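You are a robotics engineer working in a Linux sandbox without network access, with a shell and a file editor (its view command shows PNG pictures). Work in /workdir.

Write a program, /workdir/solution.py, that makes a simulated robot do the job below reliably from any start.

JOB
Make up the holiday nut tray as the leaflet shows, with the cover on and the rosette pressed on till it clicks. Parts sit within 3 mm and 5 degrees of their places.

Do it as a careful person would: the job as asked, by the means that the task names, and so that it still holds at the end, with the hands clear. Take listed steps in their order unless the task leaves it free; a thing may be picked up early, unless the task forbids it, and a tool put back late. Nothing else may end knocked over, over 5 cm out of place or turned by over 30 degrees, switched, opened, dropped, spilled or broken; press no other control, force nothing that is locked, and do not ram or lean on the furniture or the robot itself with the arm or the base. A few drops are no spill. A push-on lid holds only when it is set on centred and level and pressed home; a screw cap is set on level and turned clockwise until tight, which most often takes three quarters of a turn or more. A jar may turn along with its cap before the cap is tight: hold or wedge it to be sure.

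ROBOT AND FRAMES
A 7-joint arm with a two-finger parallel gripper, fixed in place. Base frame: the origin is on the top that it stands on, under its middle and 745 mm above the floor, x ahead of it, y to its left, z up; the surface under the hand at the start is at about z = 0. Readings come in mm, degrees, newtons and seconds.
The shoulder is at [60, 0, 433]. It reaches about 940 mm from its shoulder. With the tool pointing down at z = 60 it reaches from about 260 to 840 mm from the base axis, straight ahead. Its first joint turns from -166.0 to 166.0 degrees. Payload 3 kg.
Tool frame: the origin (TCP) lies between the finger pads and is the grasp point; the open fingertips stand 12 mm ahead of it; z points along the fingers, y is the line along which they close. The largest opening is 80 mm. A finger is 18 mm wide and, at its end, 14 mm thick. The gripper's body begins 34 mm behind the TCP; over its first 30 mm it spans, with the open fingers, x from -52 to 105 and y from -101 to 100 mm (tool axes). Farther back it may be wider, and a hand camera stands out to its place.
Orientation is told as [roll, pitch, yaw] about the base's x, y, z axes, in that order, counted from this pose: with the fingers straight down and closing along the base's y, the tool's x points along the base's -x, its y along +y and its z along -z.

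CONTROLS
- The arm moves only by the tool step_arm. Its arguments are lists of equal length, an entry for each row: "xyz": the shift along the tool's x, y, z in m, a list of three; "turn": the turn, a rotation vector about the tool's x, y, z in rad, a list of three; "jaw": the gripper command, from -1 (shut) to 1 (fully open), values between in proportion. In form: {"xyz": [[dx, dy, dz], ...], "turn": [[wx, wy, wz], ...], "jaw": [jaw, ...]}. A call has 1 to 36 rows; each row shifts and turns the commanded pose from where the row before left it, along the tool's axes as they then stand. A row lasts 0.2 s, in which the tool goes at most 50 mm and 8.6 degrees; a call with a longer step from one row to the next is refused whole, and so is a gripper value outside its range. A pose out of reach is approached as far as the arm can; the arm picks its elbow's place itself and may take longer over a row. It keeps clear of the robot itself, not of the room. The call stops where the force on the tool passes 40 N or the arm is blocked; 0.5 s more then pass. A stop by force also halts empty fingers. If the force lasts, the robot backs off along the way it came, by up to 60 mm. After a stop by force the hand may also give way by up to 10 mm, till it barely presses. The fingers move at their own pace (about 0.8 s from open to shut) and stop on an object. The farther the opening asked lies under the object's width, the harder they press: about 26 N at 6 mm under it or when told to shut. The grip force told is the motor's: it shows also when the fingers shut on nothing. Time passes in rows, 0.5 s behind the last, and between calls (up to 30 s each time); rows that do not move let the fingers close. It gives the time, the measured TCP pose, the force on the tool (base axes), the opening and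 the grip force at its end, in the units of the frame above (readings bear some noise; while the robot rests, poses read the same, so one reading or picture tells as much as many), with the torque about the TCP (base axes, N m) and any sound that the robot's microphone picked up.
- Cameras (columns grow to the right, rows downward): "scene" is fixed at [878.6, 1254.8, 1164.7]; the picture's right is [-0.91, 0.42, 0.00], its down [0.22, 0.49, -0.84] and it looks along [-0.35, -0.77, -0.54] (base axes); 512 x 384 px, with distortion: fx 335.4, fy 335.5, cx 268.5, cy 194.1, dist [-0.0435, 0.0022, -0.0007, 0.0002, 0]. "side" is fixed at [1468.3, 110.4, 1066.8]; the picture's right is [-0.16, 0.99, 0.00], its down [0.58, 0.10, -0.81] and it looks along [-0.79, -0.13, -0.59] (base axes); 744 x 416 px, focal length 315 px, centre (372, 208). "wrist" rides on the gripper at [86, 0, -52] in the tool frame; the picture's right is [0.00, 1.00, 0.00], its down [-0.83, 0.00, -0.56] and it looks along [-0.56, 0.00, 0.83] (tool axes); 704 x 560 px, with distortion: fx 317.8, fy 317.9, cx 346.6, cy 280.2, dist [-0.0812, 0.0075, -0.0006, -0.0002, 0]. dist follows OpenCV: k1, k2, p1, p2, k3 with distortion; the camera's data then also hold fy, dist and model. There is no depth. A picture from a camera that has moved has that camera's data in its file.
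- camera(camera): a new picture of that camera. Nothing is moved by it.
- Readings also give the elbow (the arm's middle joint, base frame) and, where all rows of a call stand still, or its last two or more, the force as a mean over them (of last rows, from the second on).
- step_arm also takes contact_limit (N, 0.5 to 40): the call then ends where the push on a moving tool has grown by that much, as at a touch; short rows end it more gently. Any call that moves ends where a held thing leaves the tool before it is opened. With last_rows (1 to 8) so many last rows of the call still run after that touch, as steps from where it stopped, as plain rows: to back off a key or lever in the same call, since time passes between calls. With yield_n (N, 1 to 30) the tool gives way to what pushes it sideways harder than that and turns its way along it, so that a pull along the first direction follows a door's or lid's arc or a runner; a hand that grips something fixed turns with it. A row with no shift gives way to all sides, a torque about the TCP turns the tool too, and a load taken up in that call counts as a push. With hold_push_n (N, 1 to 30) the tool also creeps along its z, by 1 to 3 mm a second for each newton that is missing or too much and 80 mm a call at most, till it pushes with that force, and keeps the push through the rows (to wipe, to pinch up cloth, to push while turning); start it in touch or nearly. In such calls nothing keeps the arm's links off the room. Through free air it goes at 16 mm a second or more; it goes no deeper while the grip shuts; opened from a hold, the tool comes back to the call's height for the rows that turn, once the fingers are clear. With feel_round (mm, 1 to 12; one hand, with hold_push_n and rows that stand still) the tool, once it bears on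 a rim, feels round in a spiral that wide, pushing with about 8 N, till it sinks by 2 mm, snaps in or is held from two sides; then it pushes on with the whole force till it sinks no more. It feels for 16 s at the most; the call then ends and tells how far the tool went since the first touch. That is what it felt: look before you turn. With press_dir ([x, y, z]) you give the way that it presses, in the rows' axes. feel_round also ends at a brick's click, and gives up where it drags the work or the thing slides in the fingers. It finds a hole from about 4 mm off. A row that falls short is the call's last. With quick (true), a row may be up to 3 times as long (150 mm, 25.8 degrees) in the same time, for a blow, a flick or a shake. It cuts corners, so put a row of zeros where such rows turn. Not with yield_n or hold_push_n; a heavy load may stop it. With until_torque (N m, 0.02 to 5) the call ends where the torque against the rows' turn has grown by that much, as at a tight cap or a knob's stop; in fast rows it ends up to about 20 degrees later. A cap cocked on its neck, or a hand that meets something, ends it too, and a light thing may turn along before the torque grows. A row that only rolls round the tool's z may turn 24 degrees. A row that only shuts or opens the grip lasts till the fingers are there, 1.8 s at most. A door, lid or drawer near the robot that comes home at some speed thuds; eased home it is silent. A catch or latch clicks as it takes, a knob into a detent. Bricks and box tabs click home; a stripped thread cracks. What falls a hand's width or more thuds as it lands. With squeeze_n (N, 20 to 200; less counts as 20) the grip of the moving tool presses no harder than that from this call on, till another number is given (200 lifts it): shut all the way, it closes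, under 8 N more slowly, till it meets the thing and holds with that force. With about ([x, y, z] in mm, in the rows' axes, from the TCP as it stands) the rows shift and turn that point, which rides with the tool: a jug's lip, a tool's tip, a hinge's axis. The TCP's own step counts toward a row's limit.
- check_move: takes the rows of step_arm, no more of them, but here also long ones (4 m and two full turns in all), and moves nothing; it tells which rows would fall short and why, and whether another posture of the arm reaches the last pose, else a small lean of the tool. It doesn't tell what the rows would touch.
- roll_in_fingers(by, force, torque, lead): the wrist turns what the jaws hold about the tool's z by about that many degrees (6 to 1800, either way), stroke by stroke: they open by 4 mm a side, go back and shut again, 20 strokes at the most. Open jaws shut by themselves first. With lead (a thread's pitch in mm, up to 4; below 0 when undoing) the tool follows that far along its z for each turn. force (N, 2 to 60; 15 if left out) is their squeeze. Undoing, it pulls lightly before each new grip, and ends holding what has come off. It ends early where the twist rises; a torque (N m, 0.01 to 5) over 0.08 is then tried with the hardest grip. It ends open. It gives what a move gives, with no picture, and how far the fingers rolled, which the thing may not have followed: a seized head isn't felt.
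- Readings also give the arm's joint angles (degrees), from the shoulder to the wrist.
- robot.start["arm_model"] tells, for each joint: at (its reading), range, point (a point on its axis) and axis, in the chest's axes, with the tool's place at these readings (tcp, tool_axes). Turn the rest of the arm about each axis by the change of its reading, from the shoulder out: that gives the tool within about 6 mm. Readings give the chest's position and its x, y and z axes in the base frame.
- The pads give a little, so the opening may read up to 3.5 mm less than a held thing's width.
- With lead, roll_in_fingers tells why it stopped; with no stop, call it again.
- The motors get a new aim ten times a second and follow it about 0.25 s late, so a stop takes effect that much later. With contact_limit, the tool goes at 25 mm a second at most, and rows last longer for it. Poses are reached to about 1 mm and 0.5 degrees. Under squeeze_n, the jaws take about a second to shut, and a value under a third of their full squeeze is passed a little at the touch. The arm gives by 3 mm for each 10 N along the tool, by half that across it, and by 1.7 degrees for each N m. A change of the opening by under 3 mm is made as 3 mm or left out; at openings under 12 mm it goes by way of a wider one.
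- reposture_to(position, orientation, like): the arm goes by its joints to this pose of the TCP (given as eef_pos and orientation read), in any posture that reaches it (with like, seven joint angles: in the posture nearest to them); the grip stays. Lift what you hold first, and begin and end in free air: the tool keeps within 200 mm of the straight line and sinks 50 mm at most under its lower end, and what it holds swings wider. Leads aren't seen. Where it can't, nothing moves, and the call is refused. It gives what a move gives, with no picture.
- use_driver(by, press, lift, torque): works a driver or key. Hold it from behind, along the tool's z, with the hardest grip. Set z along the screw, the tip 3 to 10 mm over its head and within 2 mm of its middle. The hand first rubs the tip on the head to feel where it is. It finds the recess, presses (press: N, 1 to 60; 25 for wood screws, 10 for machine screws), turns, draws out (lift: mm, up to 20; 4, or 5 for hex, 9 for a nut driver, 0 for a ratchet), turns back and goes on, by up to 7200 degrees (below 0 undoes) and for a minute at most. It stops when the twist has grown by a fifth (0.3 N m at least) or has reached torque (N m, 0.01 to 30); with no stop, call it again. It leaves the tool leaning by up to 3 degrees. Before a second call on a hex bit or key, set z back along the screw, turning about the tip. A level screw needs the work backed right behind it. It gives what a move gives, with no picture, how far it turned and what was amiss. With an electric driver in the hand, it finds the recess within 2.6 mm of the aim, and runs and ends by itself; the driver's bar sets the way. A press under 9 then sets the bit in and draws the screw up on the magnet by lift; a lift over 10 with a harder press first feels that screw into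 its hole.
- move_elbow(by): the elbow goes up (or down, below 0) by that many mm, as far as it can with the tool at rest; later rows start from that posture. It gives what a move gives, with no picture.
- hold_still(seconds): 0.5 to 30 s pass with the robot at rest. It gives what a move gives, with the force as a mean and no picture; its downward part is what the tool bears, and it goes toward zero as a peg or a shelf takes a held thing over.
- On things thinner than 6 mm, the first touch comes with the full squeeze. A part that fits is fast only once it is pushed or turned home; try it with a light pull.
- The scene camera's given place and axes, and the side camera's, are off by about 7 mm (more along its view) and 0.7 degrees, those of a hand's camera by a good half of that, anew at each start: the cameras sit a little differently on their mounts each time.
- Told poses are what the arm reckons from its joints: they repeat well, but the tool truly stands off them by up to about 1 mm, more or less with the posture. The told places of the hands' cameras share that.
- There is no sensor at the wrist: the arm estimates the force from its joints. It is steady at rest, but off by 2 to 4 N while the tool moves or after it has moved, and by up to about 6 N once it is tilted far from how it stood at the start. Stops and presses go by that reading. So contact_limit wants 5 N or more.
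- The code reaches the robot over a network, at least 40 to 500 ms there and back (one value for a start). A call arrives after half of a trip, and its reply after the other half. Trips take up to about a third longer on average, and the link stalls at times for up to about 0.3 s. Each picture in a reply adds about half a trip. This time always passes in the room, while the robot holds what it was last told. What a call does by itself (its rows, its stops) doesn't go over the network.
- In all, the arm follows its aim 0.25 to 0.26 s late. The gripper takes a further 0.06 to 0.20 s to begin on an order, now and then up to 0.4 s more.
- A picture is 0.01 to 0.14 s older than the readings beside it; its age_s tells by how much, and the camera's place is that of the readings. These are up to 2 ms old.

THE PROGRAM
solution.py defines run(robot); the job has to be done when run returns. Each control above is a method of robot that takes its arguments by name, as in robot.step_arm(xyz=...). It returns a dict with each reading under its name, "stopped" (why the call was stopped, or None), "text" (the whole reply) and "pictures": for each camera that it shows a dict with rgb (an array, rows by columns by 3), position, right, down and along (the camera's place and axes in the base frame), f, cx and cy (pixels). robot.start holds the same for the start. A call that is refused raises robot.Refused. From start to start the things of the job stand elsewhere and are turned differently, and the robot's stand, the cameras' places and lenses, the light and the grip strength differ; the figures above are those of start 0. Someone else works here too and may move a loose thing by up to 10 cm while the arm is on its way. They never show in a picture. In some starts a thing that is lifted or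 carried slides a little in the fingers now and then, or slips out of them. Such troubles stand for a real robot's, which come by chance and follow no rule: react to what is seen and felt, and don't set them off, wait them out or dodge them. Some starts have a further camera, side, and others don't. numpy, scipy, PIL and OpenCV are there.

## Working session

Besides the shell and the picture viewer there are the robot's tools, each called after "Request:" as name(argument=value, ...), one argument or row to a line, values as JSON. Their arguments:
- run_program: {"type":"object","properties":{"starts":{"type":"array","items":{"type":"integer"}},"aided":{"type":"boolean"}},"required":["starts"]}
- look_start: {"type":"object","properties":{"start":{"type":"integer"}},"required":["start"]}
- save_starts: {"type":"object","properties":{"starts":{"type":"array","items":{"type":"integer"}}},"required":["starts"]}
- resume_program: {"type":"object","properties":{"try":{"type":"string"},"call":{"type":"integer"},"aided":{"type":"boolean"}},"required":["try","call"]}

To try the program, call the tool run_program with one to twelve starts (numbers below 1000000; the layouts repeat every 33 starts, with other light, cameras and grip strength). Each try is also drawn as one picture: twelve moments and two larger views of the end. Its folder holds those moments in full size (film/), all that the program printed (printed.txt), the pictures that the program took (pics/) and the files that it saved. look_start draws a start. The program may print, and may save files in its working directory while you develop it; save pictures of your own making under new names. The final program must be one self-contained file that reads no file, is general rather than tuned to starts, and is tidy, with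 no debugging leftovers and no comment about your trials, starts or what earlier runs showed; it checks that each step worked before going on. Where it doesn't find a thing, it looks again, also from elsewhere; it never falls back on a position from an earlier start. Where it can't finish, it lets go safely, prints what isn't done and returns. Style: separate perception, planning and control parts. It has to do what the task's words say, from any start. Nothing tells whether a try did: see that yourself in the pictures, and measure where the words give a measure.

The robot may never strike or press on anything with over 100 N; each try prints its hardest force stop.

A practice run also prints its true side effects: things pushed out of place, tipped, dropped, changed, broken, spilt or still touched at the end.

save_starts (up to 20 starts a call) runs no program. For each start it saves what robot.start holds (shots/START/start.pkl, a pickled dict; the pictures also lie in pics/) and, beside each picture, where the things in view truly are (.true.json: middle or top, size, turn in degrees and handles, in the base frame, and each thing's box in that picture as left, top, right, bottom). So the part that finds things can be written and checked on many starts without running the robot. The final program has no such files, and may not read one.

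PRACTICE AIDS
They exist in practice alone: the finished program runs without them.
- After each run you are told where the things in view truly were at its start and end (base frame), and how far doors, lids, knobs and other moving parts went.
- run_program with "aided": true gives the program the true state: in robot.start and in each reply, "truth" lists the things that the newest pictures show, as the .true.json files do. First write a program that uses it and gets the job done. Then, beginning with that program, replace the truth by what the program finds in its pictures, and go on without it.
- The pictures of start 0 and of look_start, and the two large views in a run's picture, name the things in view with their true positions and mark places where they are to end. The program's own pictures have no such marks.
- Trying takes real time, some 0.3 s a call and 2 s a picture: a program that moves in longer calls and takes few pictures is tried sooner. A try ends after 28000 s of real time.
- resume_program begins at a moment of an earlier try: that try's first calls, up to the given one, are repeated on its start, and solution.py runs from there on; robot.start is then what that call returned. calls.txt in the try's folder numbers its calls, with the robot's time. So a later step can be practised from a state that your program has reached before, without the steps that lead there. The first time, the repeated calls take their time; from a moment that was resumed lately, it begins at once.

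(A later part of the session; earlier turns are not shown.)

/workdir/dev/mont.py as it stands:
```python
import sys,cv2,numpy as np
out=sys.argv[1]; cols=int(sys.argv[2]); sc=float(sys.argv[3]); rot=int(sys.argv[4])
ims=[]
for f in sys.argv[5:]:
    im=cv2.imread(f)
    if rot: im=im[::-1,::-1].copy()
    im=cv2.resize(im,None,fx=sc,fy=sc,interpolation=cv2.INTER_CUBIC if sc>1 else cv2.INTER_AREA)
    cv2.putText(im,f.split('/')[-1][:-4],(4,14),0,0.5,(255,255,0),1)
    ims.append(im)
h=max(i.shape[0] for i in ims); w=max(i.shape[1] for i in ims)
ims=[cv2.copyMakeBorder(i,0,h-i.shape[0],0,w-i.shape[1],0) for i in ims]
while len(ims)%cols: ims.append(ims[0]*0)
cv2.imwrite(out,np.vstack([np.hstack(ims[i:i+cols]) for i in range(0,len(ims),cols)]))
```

View /workdir/pics/a.png

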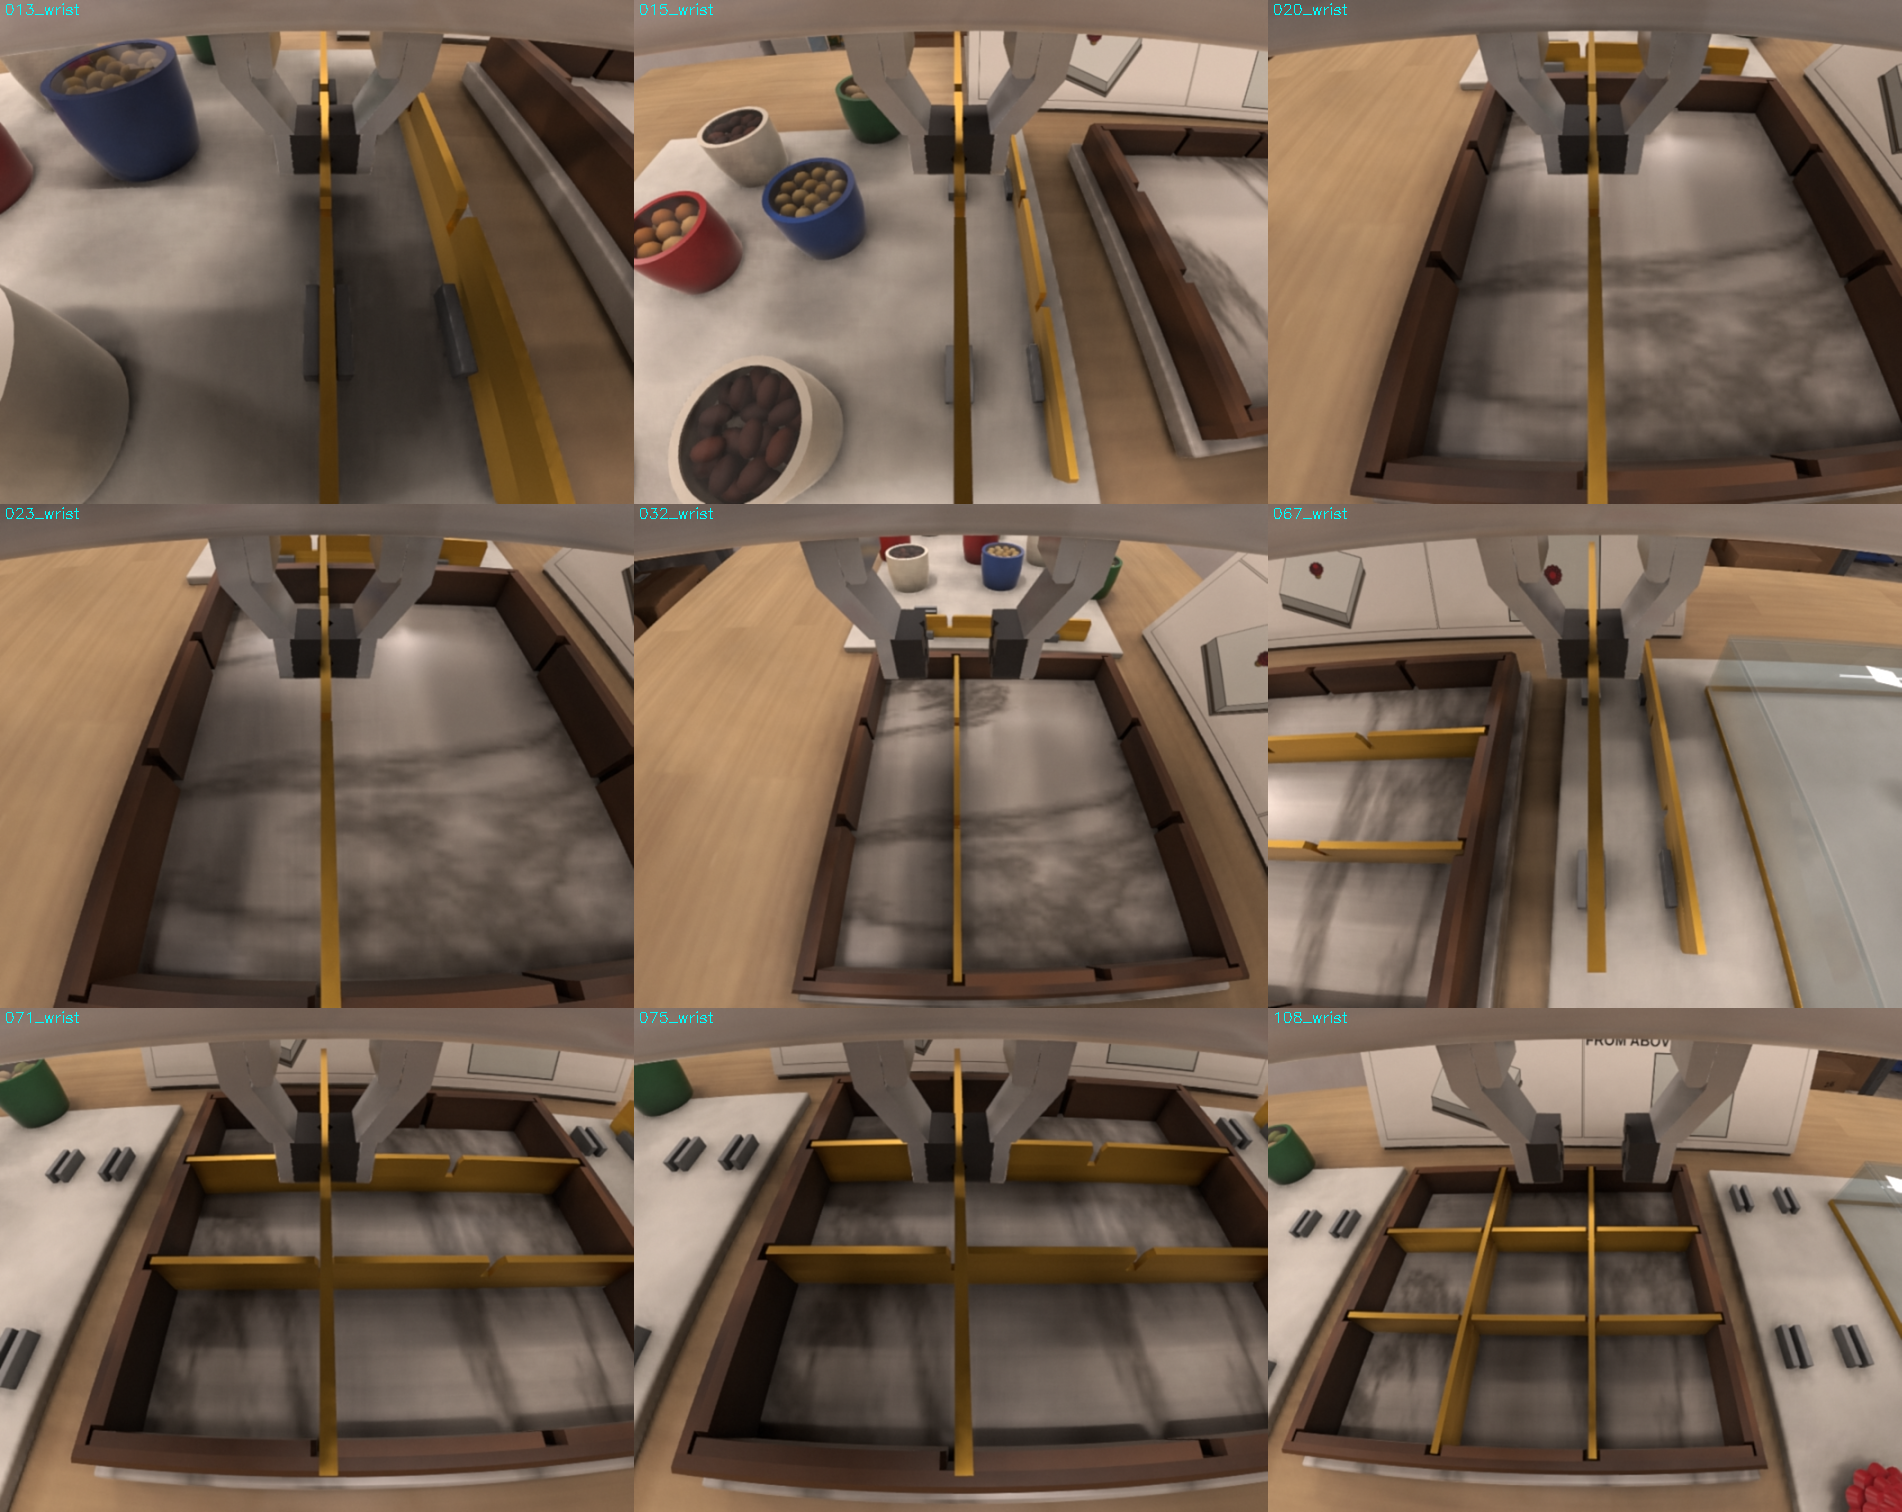

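View /workdir/pics/b.png

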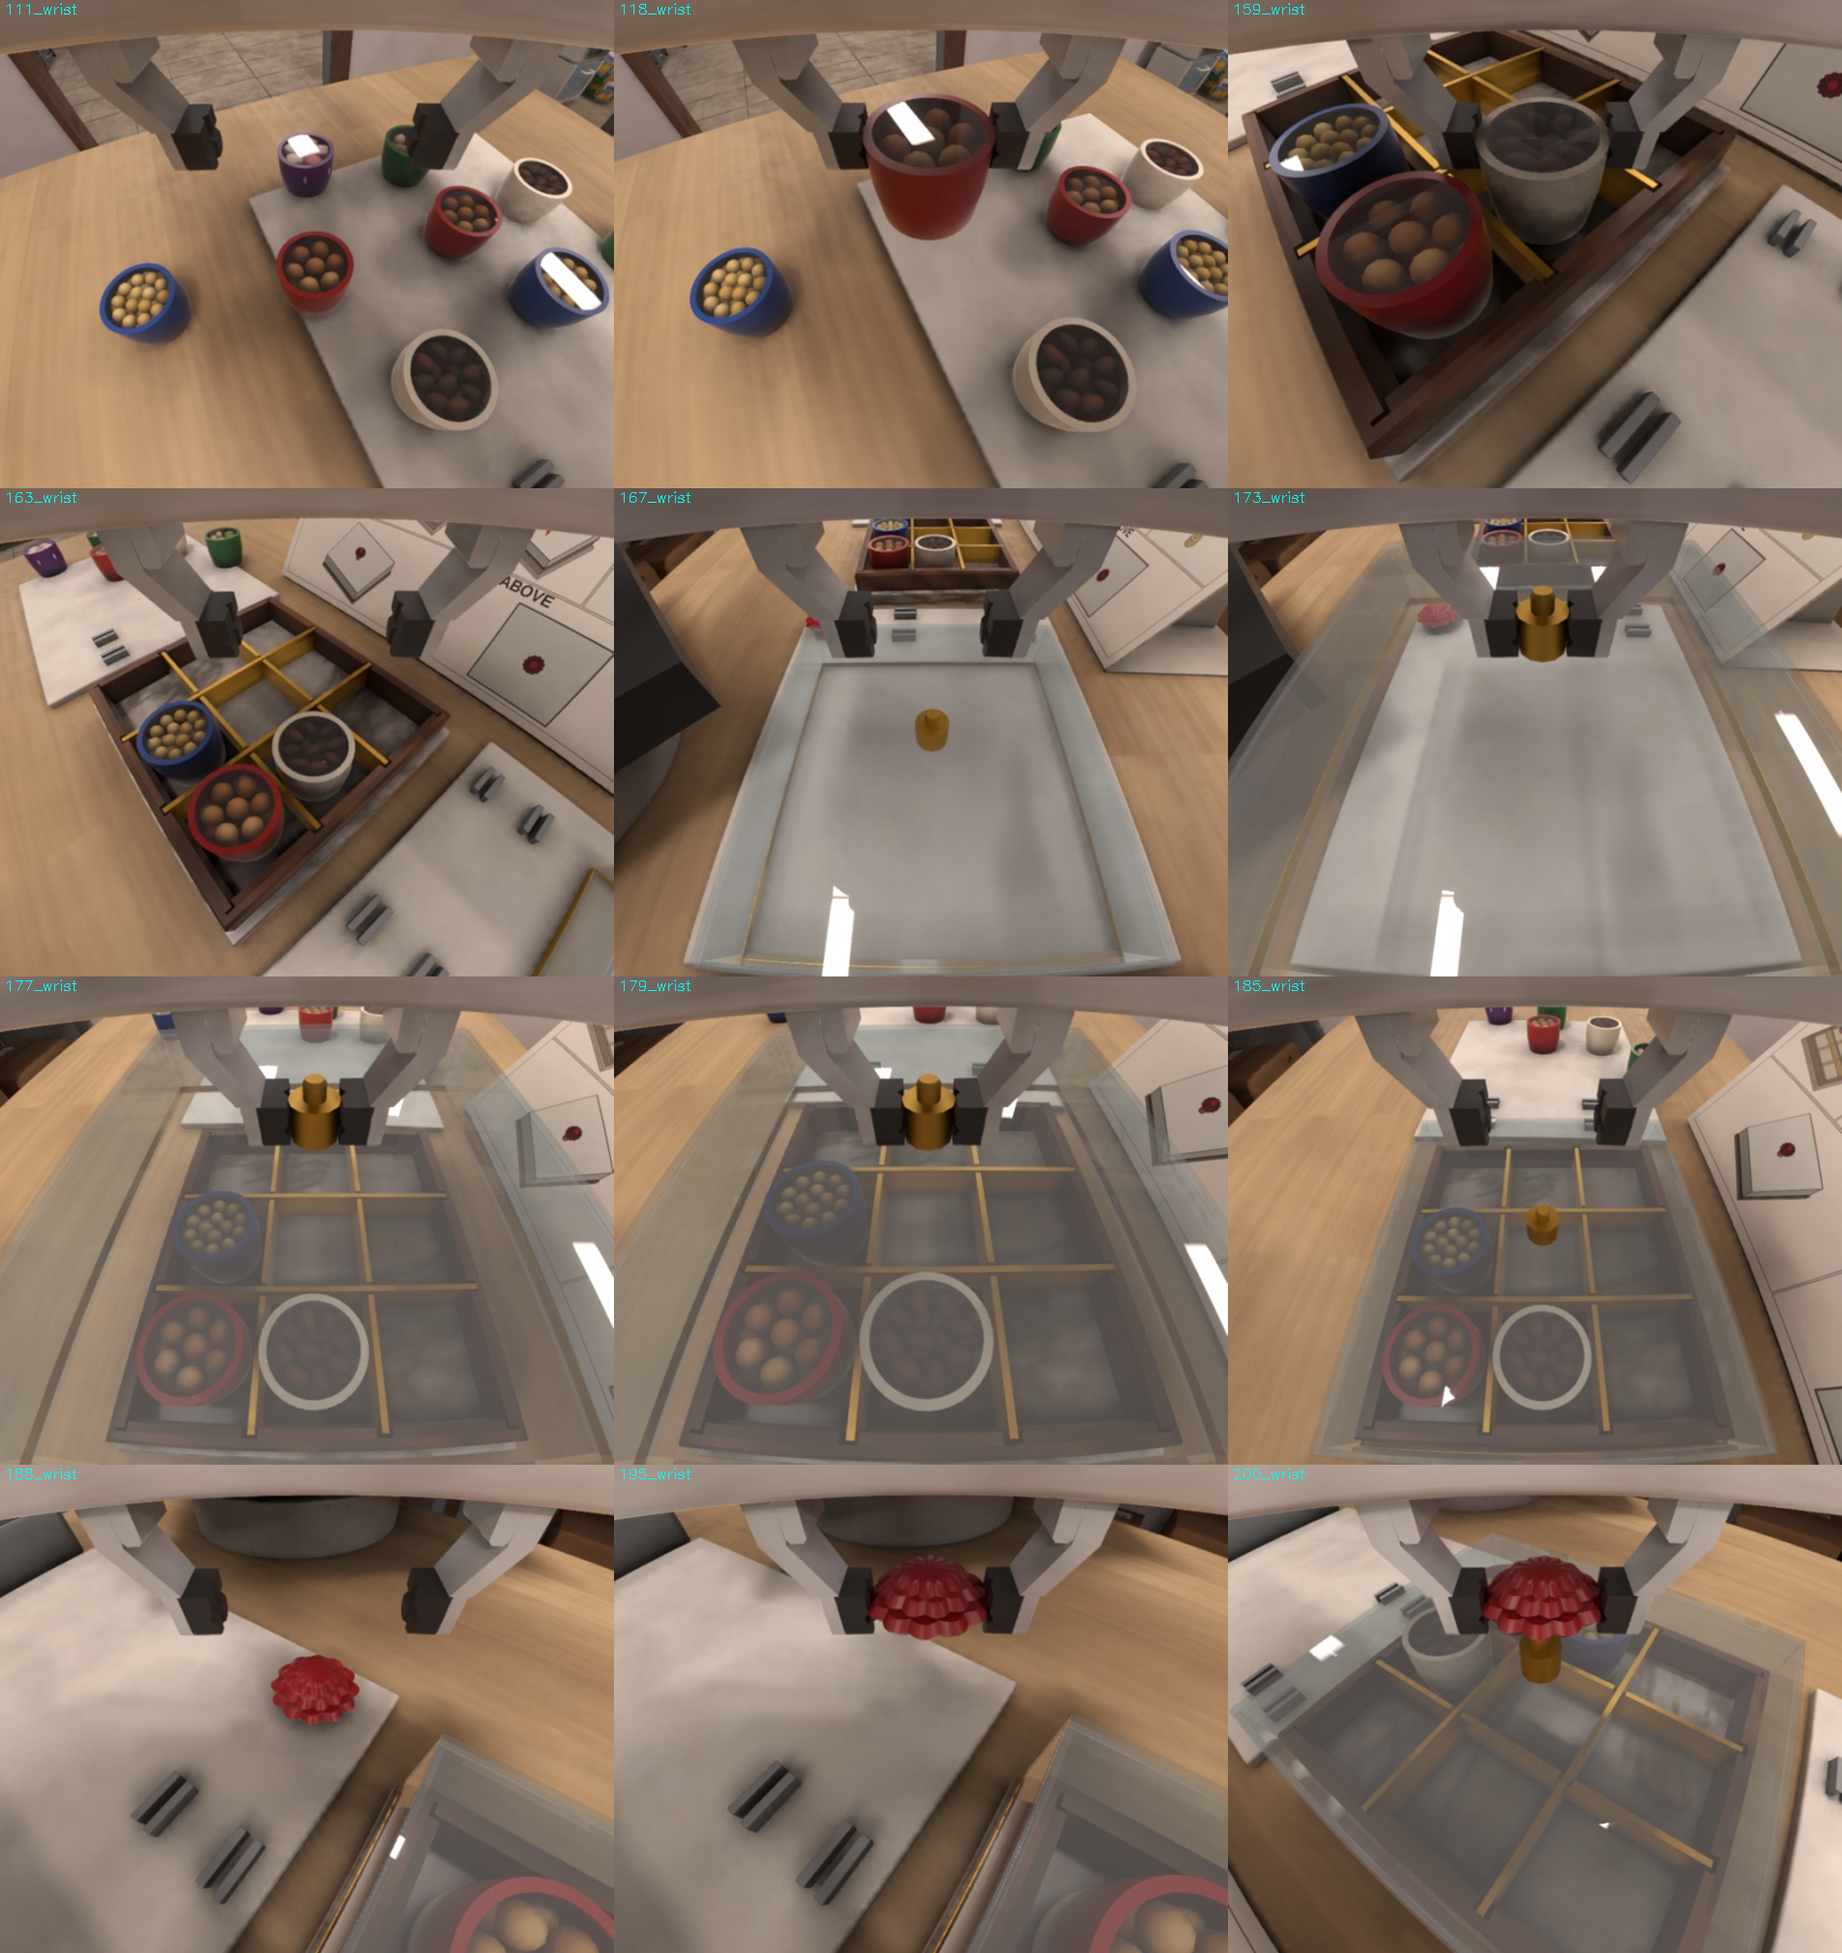

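View /workdir/pics/c.png

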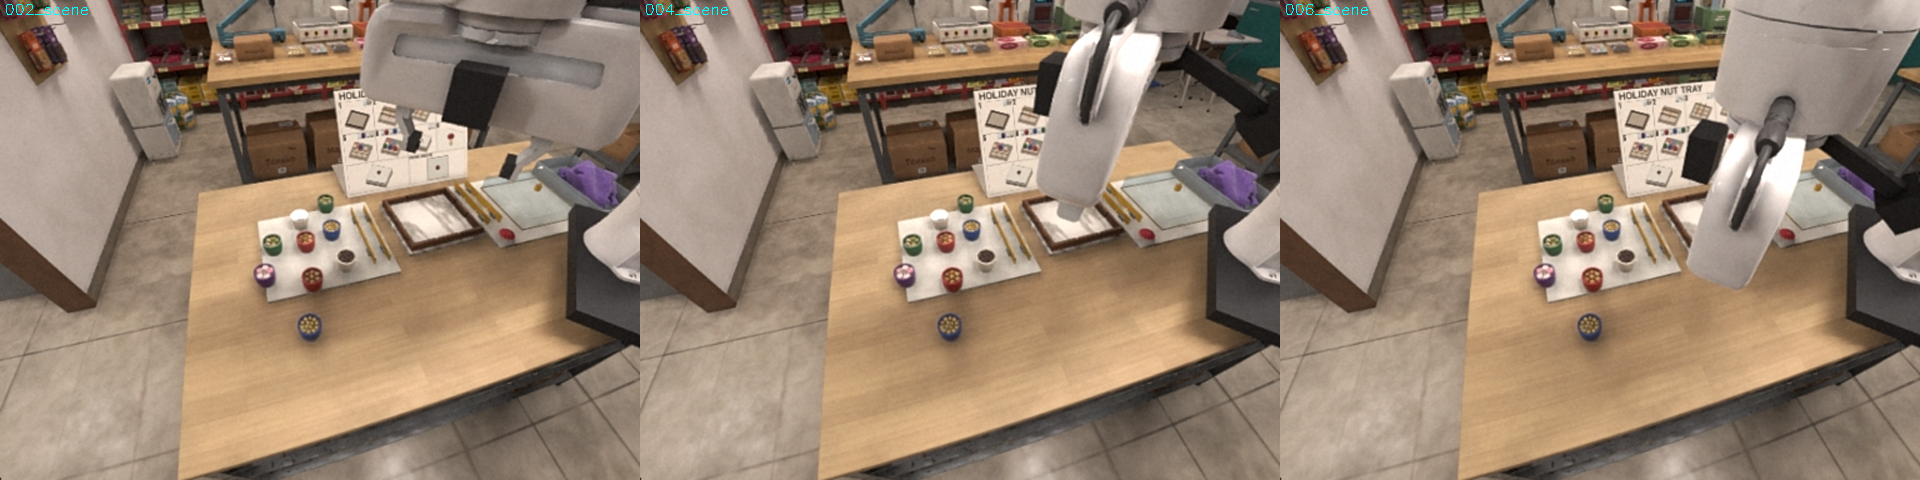

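```bash
mkdir -p /workdir/src; cd /workdir
cat > src/00_head.py <<'E'
"""Makes up the holiday nut tray as its leaflet shows.

The file has five parts: the parts' shapes, perception (wrist camera), planning,
control, and the job's steps. Lengths are in mm and angles in degrees. A pose is
a 4x4 matrix; a part's own frame has its origin in the middle of its foot and z up.
"""
import itertools

import cv2
import numpy as np
from scipy import ndimage
from scipy.spatial.transform import Rotation

# =============================================================================
# The parts and the robot
# =============================================================================

# The leaflet's three rows of cups, which run along the long dividers.
CUP_ROWS = (("red", "blue", "green"), ("white", "purple", "white"), ("green", "blue", "red"))

TRAY_SLAB = (111.0, 100.5)          # half sizes of the marble slab
TRAY_WALL_FOOT = (106.0, 95.5)      # outer face of the frame where it meets the slab
TRAY_WALL_TOP = (103.6, 93.1)       # outer face of the frame at its top
TRAY_INSIDE = (96.0, 85.5)
TRAY_FLOOR, TRAY_TOP = 14.0, 36.0
CELL = (64.0, 57.0)

DIVIDER_LENGTH = {"long": 198.5, "short": 177.5}
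DIVIDER_HEIGHT, DIVIDER_THICKNESS = 22.0, 3.0
BOARD_TOP = 8.0

CUP_RADIUS, CUP_HEIGHT = 23.8, 38.0
COVER_HALF, COVER_HEIGHT = (108.5, 98.0), 44.0
KNOB_RADIUS, KNOB_TOP, PEG_RADIUS, PEG_TOP = 9.0, 60.0, 3.5, 67.0
ROSETTE_RADIUS, ROSETTE_HEIGHT = 21.0, 22.0
LEAFLET_SIZE, LEAFLET_LEAN = (430.0, 315.0), 30.0

SHOULDER = np.array([60.0, 0.0, 433.0])
BASE_PLATE = ((-215.0, 148.0), (-132.0, 132.0), (69.0, 101.0))
FULL_OPENING = 80.0
FINGERTIP = 12.0                    # how far the fingertips stand ahead of the TCP
UP = np.array([0.0, 0.0, 1.0])
HAND_DOWN = np.diag([-1.0, 1.0, -1.0, 1.0])


class Part:
    """A thing of the job: its kind, its variety (colour or length) and its pose."""

    def __init__(self, kind, variety, pose):
        self.kind, self.variety, self.pose = kind, variety, pose
        self.placed = False

    def __str__(self):
        return f"{self.variety} {self.kind}".strip()

    @property
    def height(self):
        return {"tray": TRAY_TOP, "divider": DIVIDER_HEIGHT, "cup": CUP_HEIGHT,
                "cover": PEG_TOP, "rosette": ROSETTE_HEIGHT}[self.kind]

    @property
    def middle(self):
        return moved(self.pose, [0, 0, self.height / 2])


def shift(x=0.0, y=0.0, z=0.0):
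    pose = np.eye(4)
    pose[:3, 3] = x, y, z
    return pose


def turn(x=0.0, y=0.0, z=0.0):
    """The turn given by a rotation vector in degrees."""
    pose = np.eye(4)
    pose[:3, :3] = cv2.Rodrigues(np.radians([x, y, z]).astype(float))[0]
    return pose


def inverse(pose):
    back = np.eye(4)
    back[:3, :3] = pose[:3, :3].T
    back[:3, 3] = -pose[:3, :3].T @ pose[:3, 3]
    return back


def moved(pose, points):
    return np.asarray(points, float) @ pose[:3, :3].T + pose[:3, 3]


def turn_vector(pose):
    return Rotation.from_matrix(pose[:3, :3]).as_rotvec(degrees=True)


def heading(vector):
    return np.degrees(np.arctan2(vector[1], vector[0]))


def tilt(pose):
    return np.degrees(np.arccos(np.clip(pose[2, 2], -1, 1)))


def wrapped(angle, low=-180.0):
    return (angle - low) % 360.0 + low


def length(vector):
    return np.linalg.norm(vector, axis=-1)


def unit(vector):
    return vector / np.maximum(length(vector), 1e-9)[..., None]


def tool_pose(position, yaw, pitch=0.0, roll=0.0):
    """A positive pitch swings the fingers toward the camera's side and raises the camera."""
    return shift(*position) @ turn(z=yaw) @ turn(y=pitch) @ turn(x=roll) @ HAND_DOWN


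def tool_angles(pose):
    """Yaw, pitch and roll of a tool pose."""
    return Rotation.from_matrix((pose @ HAND_DOWN)[:3, :3]).as_euler("ZYX", degrees=True)


def blend(start, goal, share):
    """The pose that lies this share of the straight way from start to goal."""
    pose = start @ turn(*(share * turn_vector(inverse(start) @ goal)))
    pose[:3, 3] = start[:3, 3] + share * (goal[:3, 3] - start[:3, 3])
    return pose


def ring(radius, z, count):
    angle = np.arange(count) * 2 * np.pi / count
    return np.c_[radius * np.cos(angle), radius * np.sin(angle), np.full(count, float(z))]


def segment(start, end, spacing):
    start, end = np.asarray(start, float), np.asarray(end, float)
    return np.linspace(start, end, max(2, int(length(end - start) / spacing) + 1))


def rectangle(half, z, spacing):
    corners = [(half[0], half[1], z), (-half[0], half[1], z),
               (-half[0], -half[1], z), (half[0], -half[1], z)]
    return np.vstack([segment(corners[i - 1], corners[i], spacing) for i in range(4)])


def hand_boxes(opening):
    """The gripper as boxes (x, y, z ranges in the tool frame), the fingers first."""
    gap = opening / 2
    boxes = []
    for near, far, x, z in ((0, 14, 9, (-8, FINGERTIP)), (3, 21, 10, (-20, -8)),
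                            (8, 27, 11, (-34, -20))):
        boxes += [((-x, x), (gap + near, gap + far), z), ((-x, x), (-gap - far, -gap - near), z)]
    boxes += [((-22, 22), (-101, 101), (-50, -34)), ((-32, 32), (-101, 101), (-105, -50)),
              ((-52, -22), (-18, 18), (-90, -43)), ((68, 117), (-23, 23), (-90, -38)),
              ((30, 90), (-10, 10), (-120, -65)), ((-52, 52), (-52, 52), (-290, -105))]
    return np.array(boxes, float)
E
cat > src/30_planning.py <<'E'
# =============================================================================
# Planning
# =============================================================================

WRIST_RANGE = (-112.0, 202.0)       # tool yaw against the arm's direction that joint 7 allows
WRIST_REACH = 717.0                 # from the shoulder to the wrist's centre
CARRY_BOTTOM = 62.0                 # a carried part's foot passes over everything in the tray


def part_boxes(part):
    """A carried part as boxes in its own frame."""
    if part.kind == "divider":
        half = DIVIDER_LENGTH[part.variety] / 2
        return np.array([((-half, half), (-1.5, 1.5), (0, DIVIDER_HEIGHT))])
    if part.kind == "cover":
        x, y = COVER_HALF
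        return np.array([((-x, x), (-y, y), (0, COVER_HEIGHT))])
    radius = CUP_RADIUS if part.kind == "cup" else ROSETTE_RADIUS
    wide, narrow = 0.92 * radius, 0.5 * radius
    return np.array([((-wide, wide), (-narrow, narrow), (0, part.height)),
                     ((-narrow, narrow), (-wide, wide), (0, part.height))])


def part_points(part):
    """Points on the surfaces of a part that the hand could touch, in the base frame."""
    if part.kind == "cup":
        points = [ring(CUP_RADIUS, 38, 24), ring(CUP_RADIUS, 24, 24), ring(21, 11, 20),
                  ring(19, 0, 20), ring(11, 38, 6), ring(9, 0, 5)]
    elif part.kind == "rosette":
        points = [ring(ROSETTE_RADIUS, 10, 20), ring(14, 18, 12), ring(4, 22, 4), ring(8, 0, 6)]
    elif part.kind == "divider":
        half = DIVIDER_LENGTH[part.variety] / 2
        points = [segment((-half, 0, z), (half, 0, z), 6) for z in (0, 11, DIVIDER_HEIGHT)]
    elif part.kind == "tray":
        points = [rectangle(TRAY_WALL_TOP, TRAY_TOP, 6), rectangle(TRAY_INSIDE, TRAY_TOP, 6),
                  rectangle(TRAY_WALL_FOOT, 24, 8), rectangle(TRAY_SLAB, TRAY_FLOOR, 8)]
        points += [rectangle(np.multiply(TRAY_INSIDE, share), TRAY_FLOOR, 12)
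                   for share in np.linspace(0.1, 0.9, 7)]
    else:
        points = [rectangle(COVER_HALF, z, 8) for z in (0, 22, COVER_HEIGHT)]
        points += [rectangle(np.multiply(COVER_HALF, share), COVER_HEIGHT, 11)
                   for share in np.linspace(0.12, 0.89, 8)]
        points += [ring(KNOB_RADIUS, KNOB_TOP, 10), ring(PEG_RADIUS, PEG_TOP, 3)]
    return moved(part.pose, np.vstack(points))


def base_points():
    """Points on the robot's plate and column."""
    (x0, x1), (y0, y1), (z0, z1) = BASE_PLATE
    half, middle = np.array([x1 - x0, y1 - y0]) / 2, [(x0 + x1) / 2, 0, 0]
    points = [rectangle(half, z, 8) + middle for z in (z0, (z0 + z1) / 2, z1)]
    points += [rectangle(half - inset, z1, 12) + middle for inset in (15, 30, 45)]
    points += [ring(75, z, 36) + [SHOULDER[0], 0, 0] for z in range(10, 420, 25)]
    return np.vstack(points)


def leaflet_points(pose):
    width, height = LEAFLET_SIZE
    return moved(pose, np.vstack([segment((-width / 2, y, 0), (width / 2, y, 0), 14)
                                  for y in np.arange(0, height + 1, 15)]))


def box_distance(boxes, points):
    """Each point's signed distance from the nearest of the boxes."""
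    outside = np.abs(points[:, None] - boxes.mean(axis=2)) - np.diff(boxes, axis=2)[..., 0] / 2
    return (length(np.maximum(outside, 0)) + np.minimum(outside.max(axis=2), 0)).min(axis=1)


def box_corners(boxes):
    return np.array([corner for box in boxes for corner in itertools.product(*box)])


class Obstacles:
    """What the hand, and a part in it, have to keep clear of."""

    def __init__(self, scene, without=()):
        groups = [(base_points(), 3.0)]
        if scene.leaflet is not None:
            groups.append((leaflet_points(scene.leaflet), 10.0))
        groups += [(part_points(part), 0.0) for part in scene.parts if part not in without]
        self.points = np.vstack([points for points, _ in groups])
        self.margins = np.concatenate([np.full(len(points), m) for points, m in groups])

    def clearance(self, pose, boxes):
        """The room left round these boxes of a body at this pose, up to 30 mm."""
        local = moved(inverse(pose), self.points)
        near = np.all((local > boxes[:, :, 0].min(axis=0) - 40)
                      & (local < boxes[:, :, 1].max(axis=0) + 40), axis=1)
        if not near.any():
            return 30.0
        return min(30.0, (box_distance(boxes, local[near]) - self.margins[near]).min())

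    def hand_clearance(self, pose, opening):
        boxes = hand_boxes(opening)
        over_table = moved(pose, box_corners(boxes[2:]))[:, 2].min() - BOARD_TOP
        return min(self.clearance(pose, boxes), over_table)

    def way_clearance(self, poses, opening, part=None, hold=None):
        room = min(self.hand_clearance(pose, opening) for pose in poses)
        if part is not None:
            boxes = part_boxes(part)
            room = min([room] + [self.clearance(pose @ hold, boxes) for pose in poses])
        return room


def polar(pose):
    """A tool pose as radius, azimuth, height, yaw against the arm, pitch and roll."""
    offset = pose[:3, 3] - SHOULDER
    yaw, pitch, roll = tool_angles(pose)
    azimuth = heading(offset)
    return np.array([length(offset[:2]), azimuth, pose[2, 3],
                     wrapped(yaw - azimuth, np.mean(WRIST_RANGE) - 180), pitch, roll])


def from_polar(radius, azimuth, z, swivel, pitch=0.0, roll=0.0):
    x, y, _ = moved(turn(z=azimuth), [radius, 0, 0]) + SHOULDER
    return tool_pose((x, y, z), azimuth + swivel, pitch, roll)


def strain(pose):
    """How awkward a tool pose is for the arm: 0 at ease, infinite when out of reach."""
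    axis = pose[:3, 2]
    flange = pose[:3, 3] - 207 * axis - SHOULDER
    across = flange - (flange @ axis) * axis
    stretch = np.hypot(length(across) - 88, flange @ axis)
    outward = unit(across) @ pose[:3, :3]
    swivel = wrapped(heading([-outward[0], -outward[1]]) * -1, np.mean(WRIST_RANGE) - 180)
    to_end = min(swivel - WRIST_RANGE[0], WRIST_RANGE[1] - swivel)
    if stretch > WRIST_REACH or to_end < 0:
        return np.inf
    return max(0, stretch - 690) + max(0, 235 - stretch) / 3 + max(0, 25 - to_end)


def arc(start, goal, rise=0.0, widen=0.0, lag=0.0):
    """A way round the robot's base, arched up and outward, with its turn early or late."""
    a, b = polar(start), polar(goal)
    span = np.abs(b - a)
    count = int(max(length(goal[:3, 3] - start[:3, 3]) / 22, span[3:].max() / 9,
                    (abs(rise) + abs(widen)) / 12)) + 2
    poses = []
    for share in np.linspace(0, 1, count + 1):
        point = a + share * (b - a)
        arch = np.sin(np.pi * share)
        point[0] += widen * arch
        point[2] += rise * min(1.0, 2.5 * arch)
        point[3] -= lag * arch / np.pi * (b[3] - a[3])
        poses.append(from_polar(*point))
    return poses


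def ways(start, goal, obstacles, opening, part=None, hold=None):
    """Ways from start to goal that touch nothing, the most direct first."""
    needed = min(6.0, obstacles.way_clearance([start, goal], opening, part, hold) - 0.5)
    shapes = itertools.product((0, 25, 60, 120, 220), (0, 40, -40, 90), (0, 1, -1))
    for rise, widen, lag in sorted(shapes, key=lambda s: s[0] + 0.6 * abs(s[1]) + 15 * abs(s[2])):
        poses = arc(start, goal, rise, widen, lag)
        if all(obstacles.way_clearance([pose], opening, part, hold) >= needed for pose in poses):
            yield poses


def paced(poses, step, angle_step=7.5):
    """Rows along the poses, with steps of at most this size and gentle ends."""
    costs = [max(length(b[:3, 3] - a[:3, 3]) / step,
                 length(turn_vector(inverse(a) @ b)) / angle_step, 1e-6)
             for a, b in zip(poses, poses[1:])]
    along = np.r_[0, np.cumsum(costs)]
    for count in itertools.count(1):
        rows = np.arange(count)
        speeds = np.minimum(1, 0.4 * (1 + np.minimum(rows, rows[::-1])))
        if speeds.sum() >= along[-1]:
            break
    marks = np.interp(np.cumsum(speeds) / speeds.sum() * along[-1], along, np.arange(len(poses)))
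    indices = np.minimum(marks.astype(int), len(poses) - 2)
    return [blend(poses[i], poses[i + 1], mark - i) for i, mark in zip(indices, marks)]


def slot_pose(variety, side):
    """Where a divider sits in the tray."""
    if variety == "long":
        return shift(0, side * CELL[1] / 2, TRAY_FLOOR)
    return shift(side * CELL[0] / 2, 0, TRAY_FLOOR) @ turn(z=90)


def cell_pose(row, column):
    """Where a cup sits in the tray; row 0 is the leaflet's far row, column 0 its left."""
    return shift((column - 1) * CELL[0], (1 - row) * CELL[1], TRAY_FLOOR)
E
cat > src/40_control.py <<'E'
# =============================================================================
# Control
# =============================================================================

MAX_ROWS = 36


class Arm:
    """Moves the tool through poses and keeps track of the commanded pose."""

    def __init__(self, robot):
        self.robot, self.state = robot, robot.start
        self.aim = self.pose
        self.opening = FULL_OPENING
        self.sounds = ""

    @property
    def pose(self):
        roll, pitch, yaw = self.state["orientation"]
        return tool_pose(self.state["eef_pos"], yaw, pitch, roll)

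    @property
    def gap(self):
        return self.state["finger_gap"]

    def rows(self, poses):
        steps = [inverse(a) @ b for a, b in zip([self.aim] + poses, poses)]
        return dict(xyz=[(step[:3, 3] / 1000).tolist() for step in steps],
                    turn=[np.radians(turn_vector(step)).tolist() for step in steps],
                    jaw=[2 * self.opening / FULL_OPENING - 1] * len(steps))

    def reaches(self, poses):
        """Whether the arm can follow these poses from where it stands."""
        try:
            reply = self.robot.check_move(**self.rows(poses))
        except self.robot.Refused:
            return False
        return "fall short" not in reply["text"]

    def follow(self, poses, **options):
        """Runs one row for each pose. True if the tool got to the last one unstopped."""
        self.sounds = ""
        for first in range(0, len(poses), MAX_ROWS):
            chunk = poses[first:first + MAX_ROWS]
            self.state = self.robot.step_arm(**self.rows(chunk), **options)
            self.sounds += str(self.state.get("heard") or "")
            miss = inverse(chunk[-1]) @ self.pose
            if self.state["stopped"] or length(miss[:3, 3]) > 5 or length(turn_vector(miss)) > 3:
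                self.aim = self.pose
                return False
            self.aim = blend(chunk[-1], self.pose, 0.15)
        return True

    def straight(self, goal, step=40.0, **options):
        return self.follow(paced([self.aim, goal], step), **options)

    def set_opening(self, opening):
        self.opening = float(np.clip(opening, 0, FULL_OPENING))
        self.follow([self.aim])

    def trim(self, goal):
        """Brings the measured pose as close to the goal as the joints resolve."""
        for _ in range(3):
            miss = inverse(self.pose) @ goal
            if length(miss[:3, 3]) < 0.55 and length(turn_vector(miss)) < 0.3:
                return
            if not self.straight(self.aim @ miss):
                return
E
python3 - <<'E'
import sys
src=open('/workdir/src/00_head.py').read()+open('/workdir/src/30_planning.py').read()
exec(src)
for sw in (-130,-100,-45,0,90,180,200,220): 
    print(sw,[round(strain(from_polar(r,20,45,sw,p)),1) for r,p in ((500,0),(780,0),(840,35),(840,-35),(220,0))], polar(from_polar(500,20,45,sw,10)).round(1))
E
```

```text
-130 [0.0, np.float64(25.3), inf, inf, np.float64(3.7)] [ 500.   20.   45. -130.   10.    0.]
-100 [0.0, np.float64(25.3), inf, inf, np.float64(3.7)] [ 500.   20.   45. -100.   10.    0.]
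-45 [0.0, np.float64(25.3), inf, inf, np.float64(3.7)] [500.  20.  45. -45.  10.   0.]
0 [0.0, np.float64(25.3), inf, np.float64(12.7), np.float64(3.7)] [500.  20.  45.   0.  10.   0.]
90 [np.float64(3.0), np.float64(28.3), inf, inf, np.float64(6.7)] [500.  20.  45.  90.  10.   0.]
180 [np.float64(3.0), np.float64(28.3), np.float64(15.7), inf, np.float64(6.7)] [500.  20.  45. 180.  10.   0.]
200 [0.0, np.float64(25.3), np.float64(15.4), inf, np.float64(3.7)] [500.  20.  45. 200.  10.   0.]
220 [0.0, np.float64(25.3), np.float64(26.4), inf, np.float64(3.7)] [500.  20.  45. 220.  10.   0.]
```

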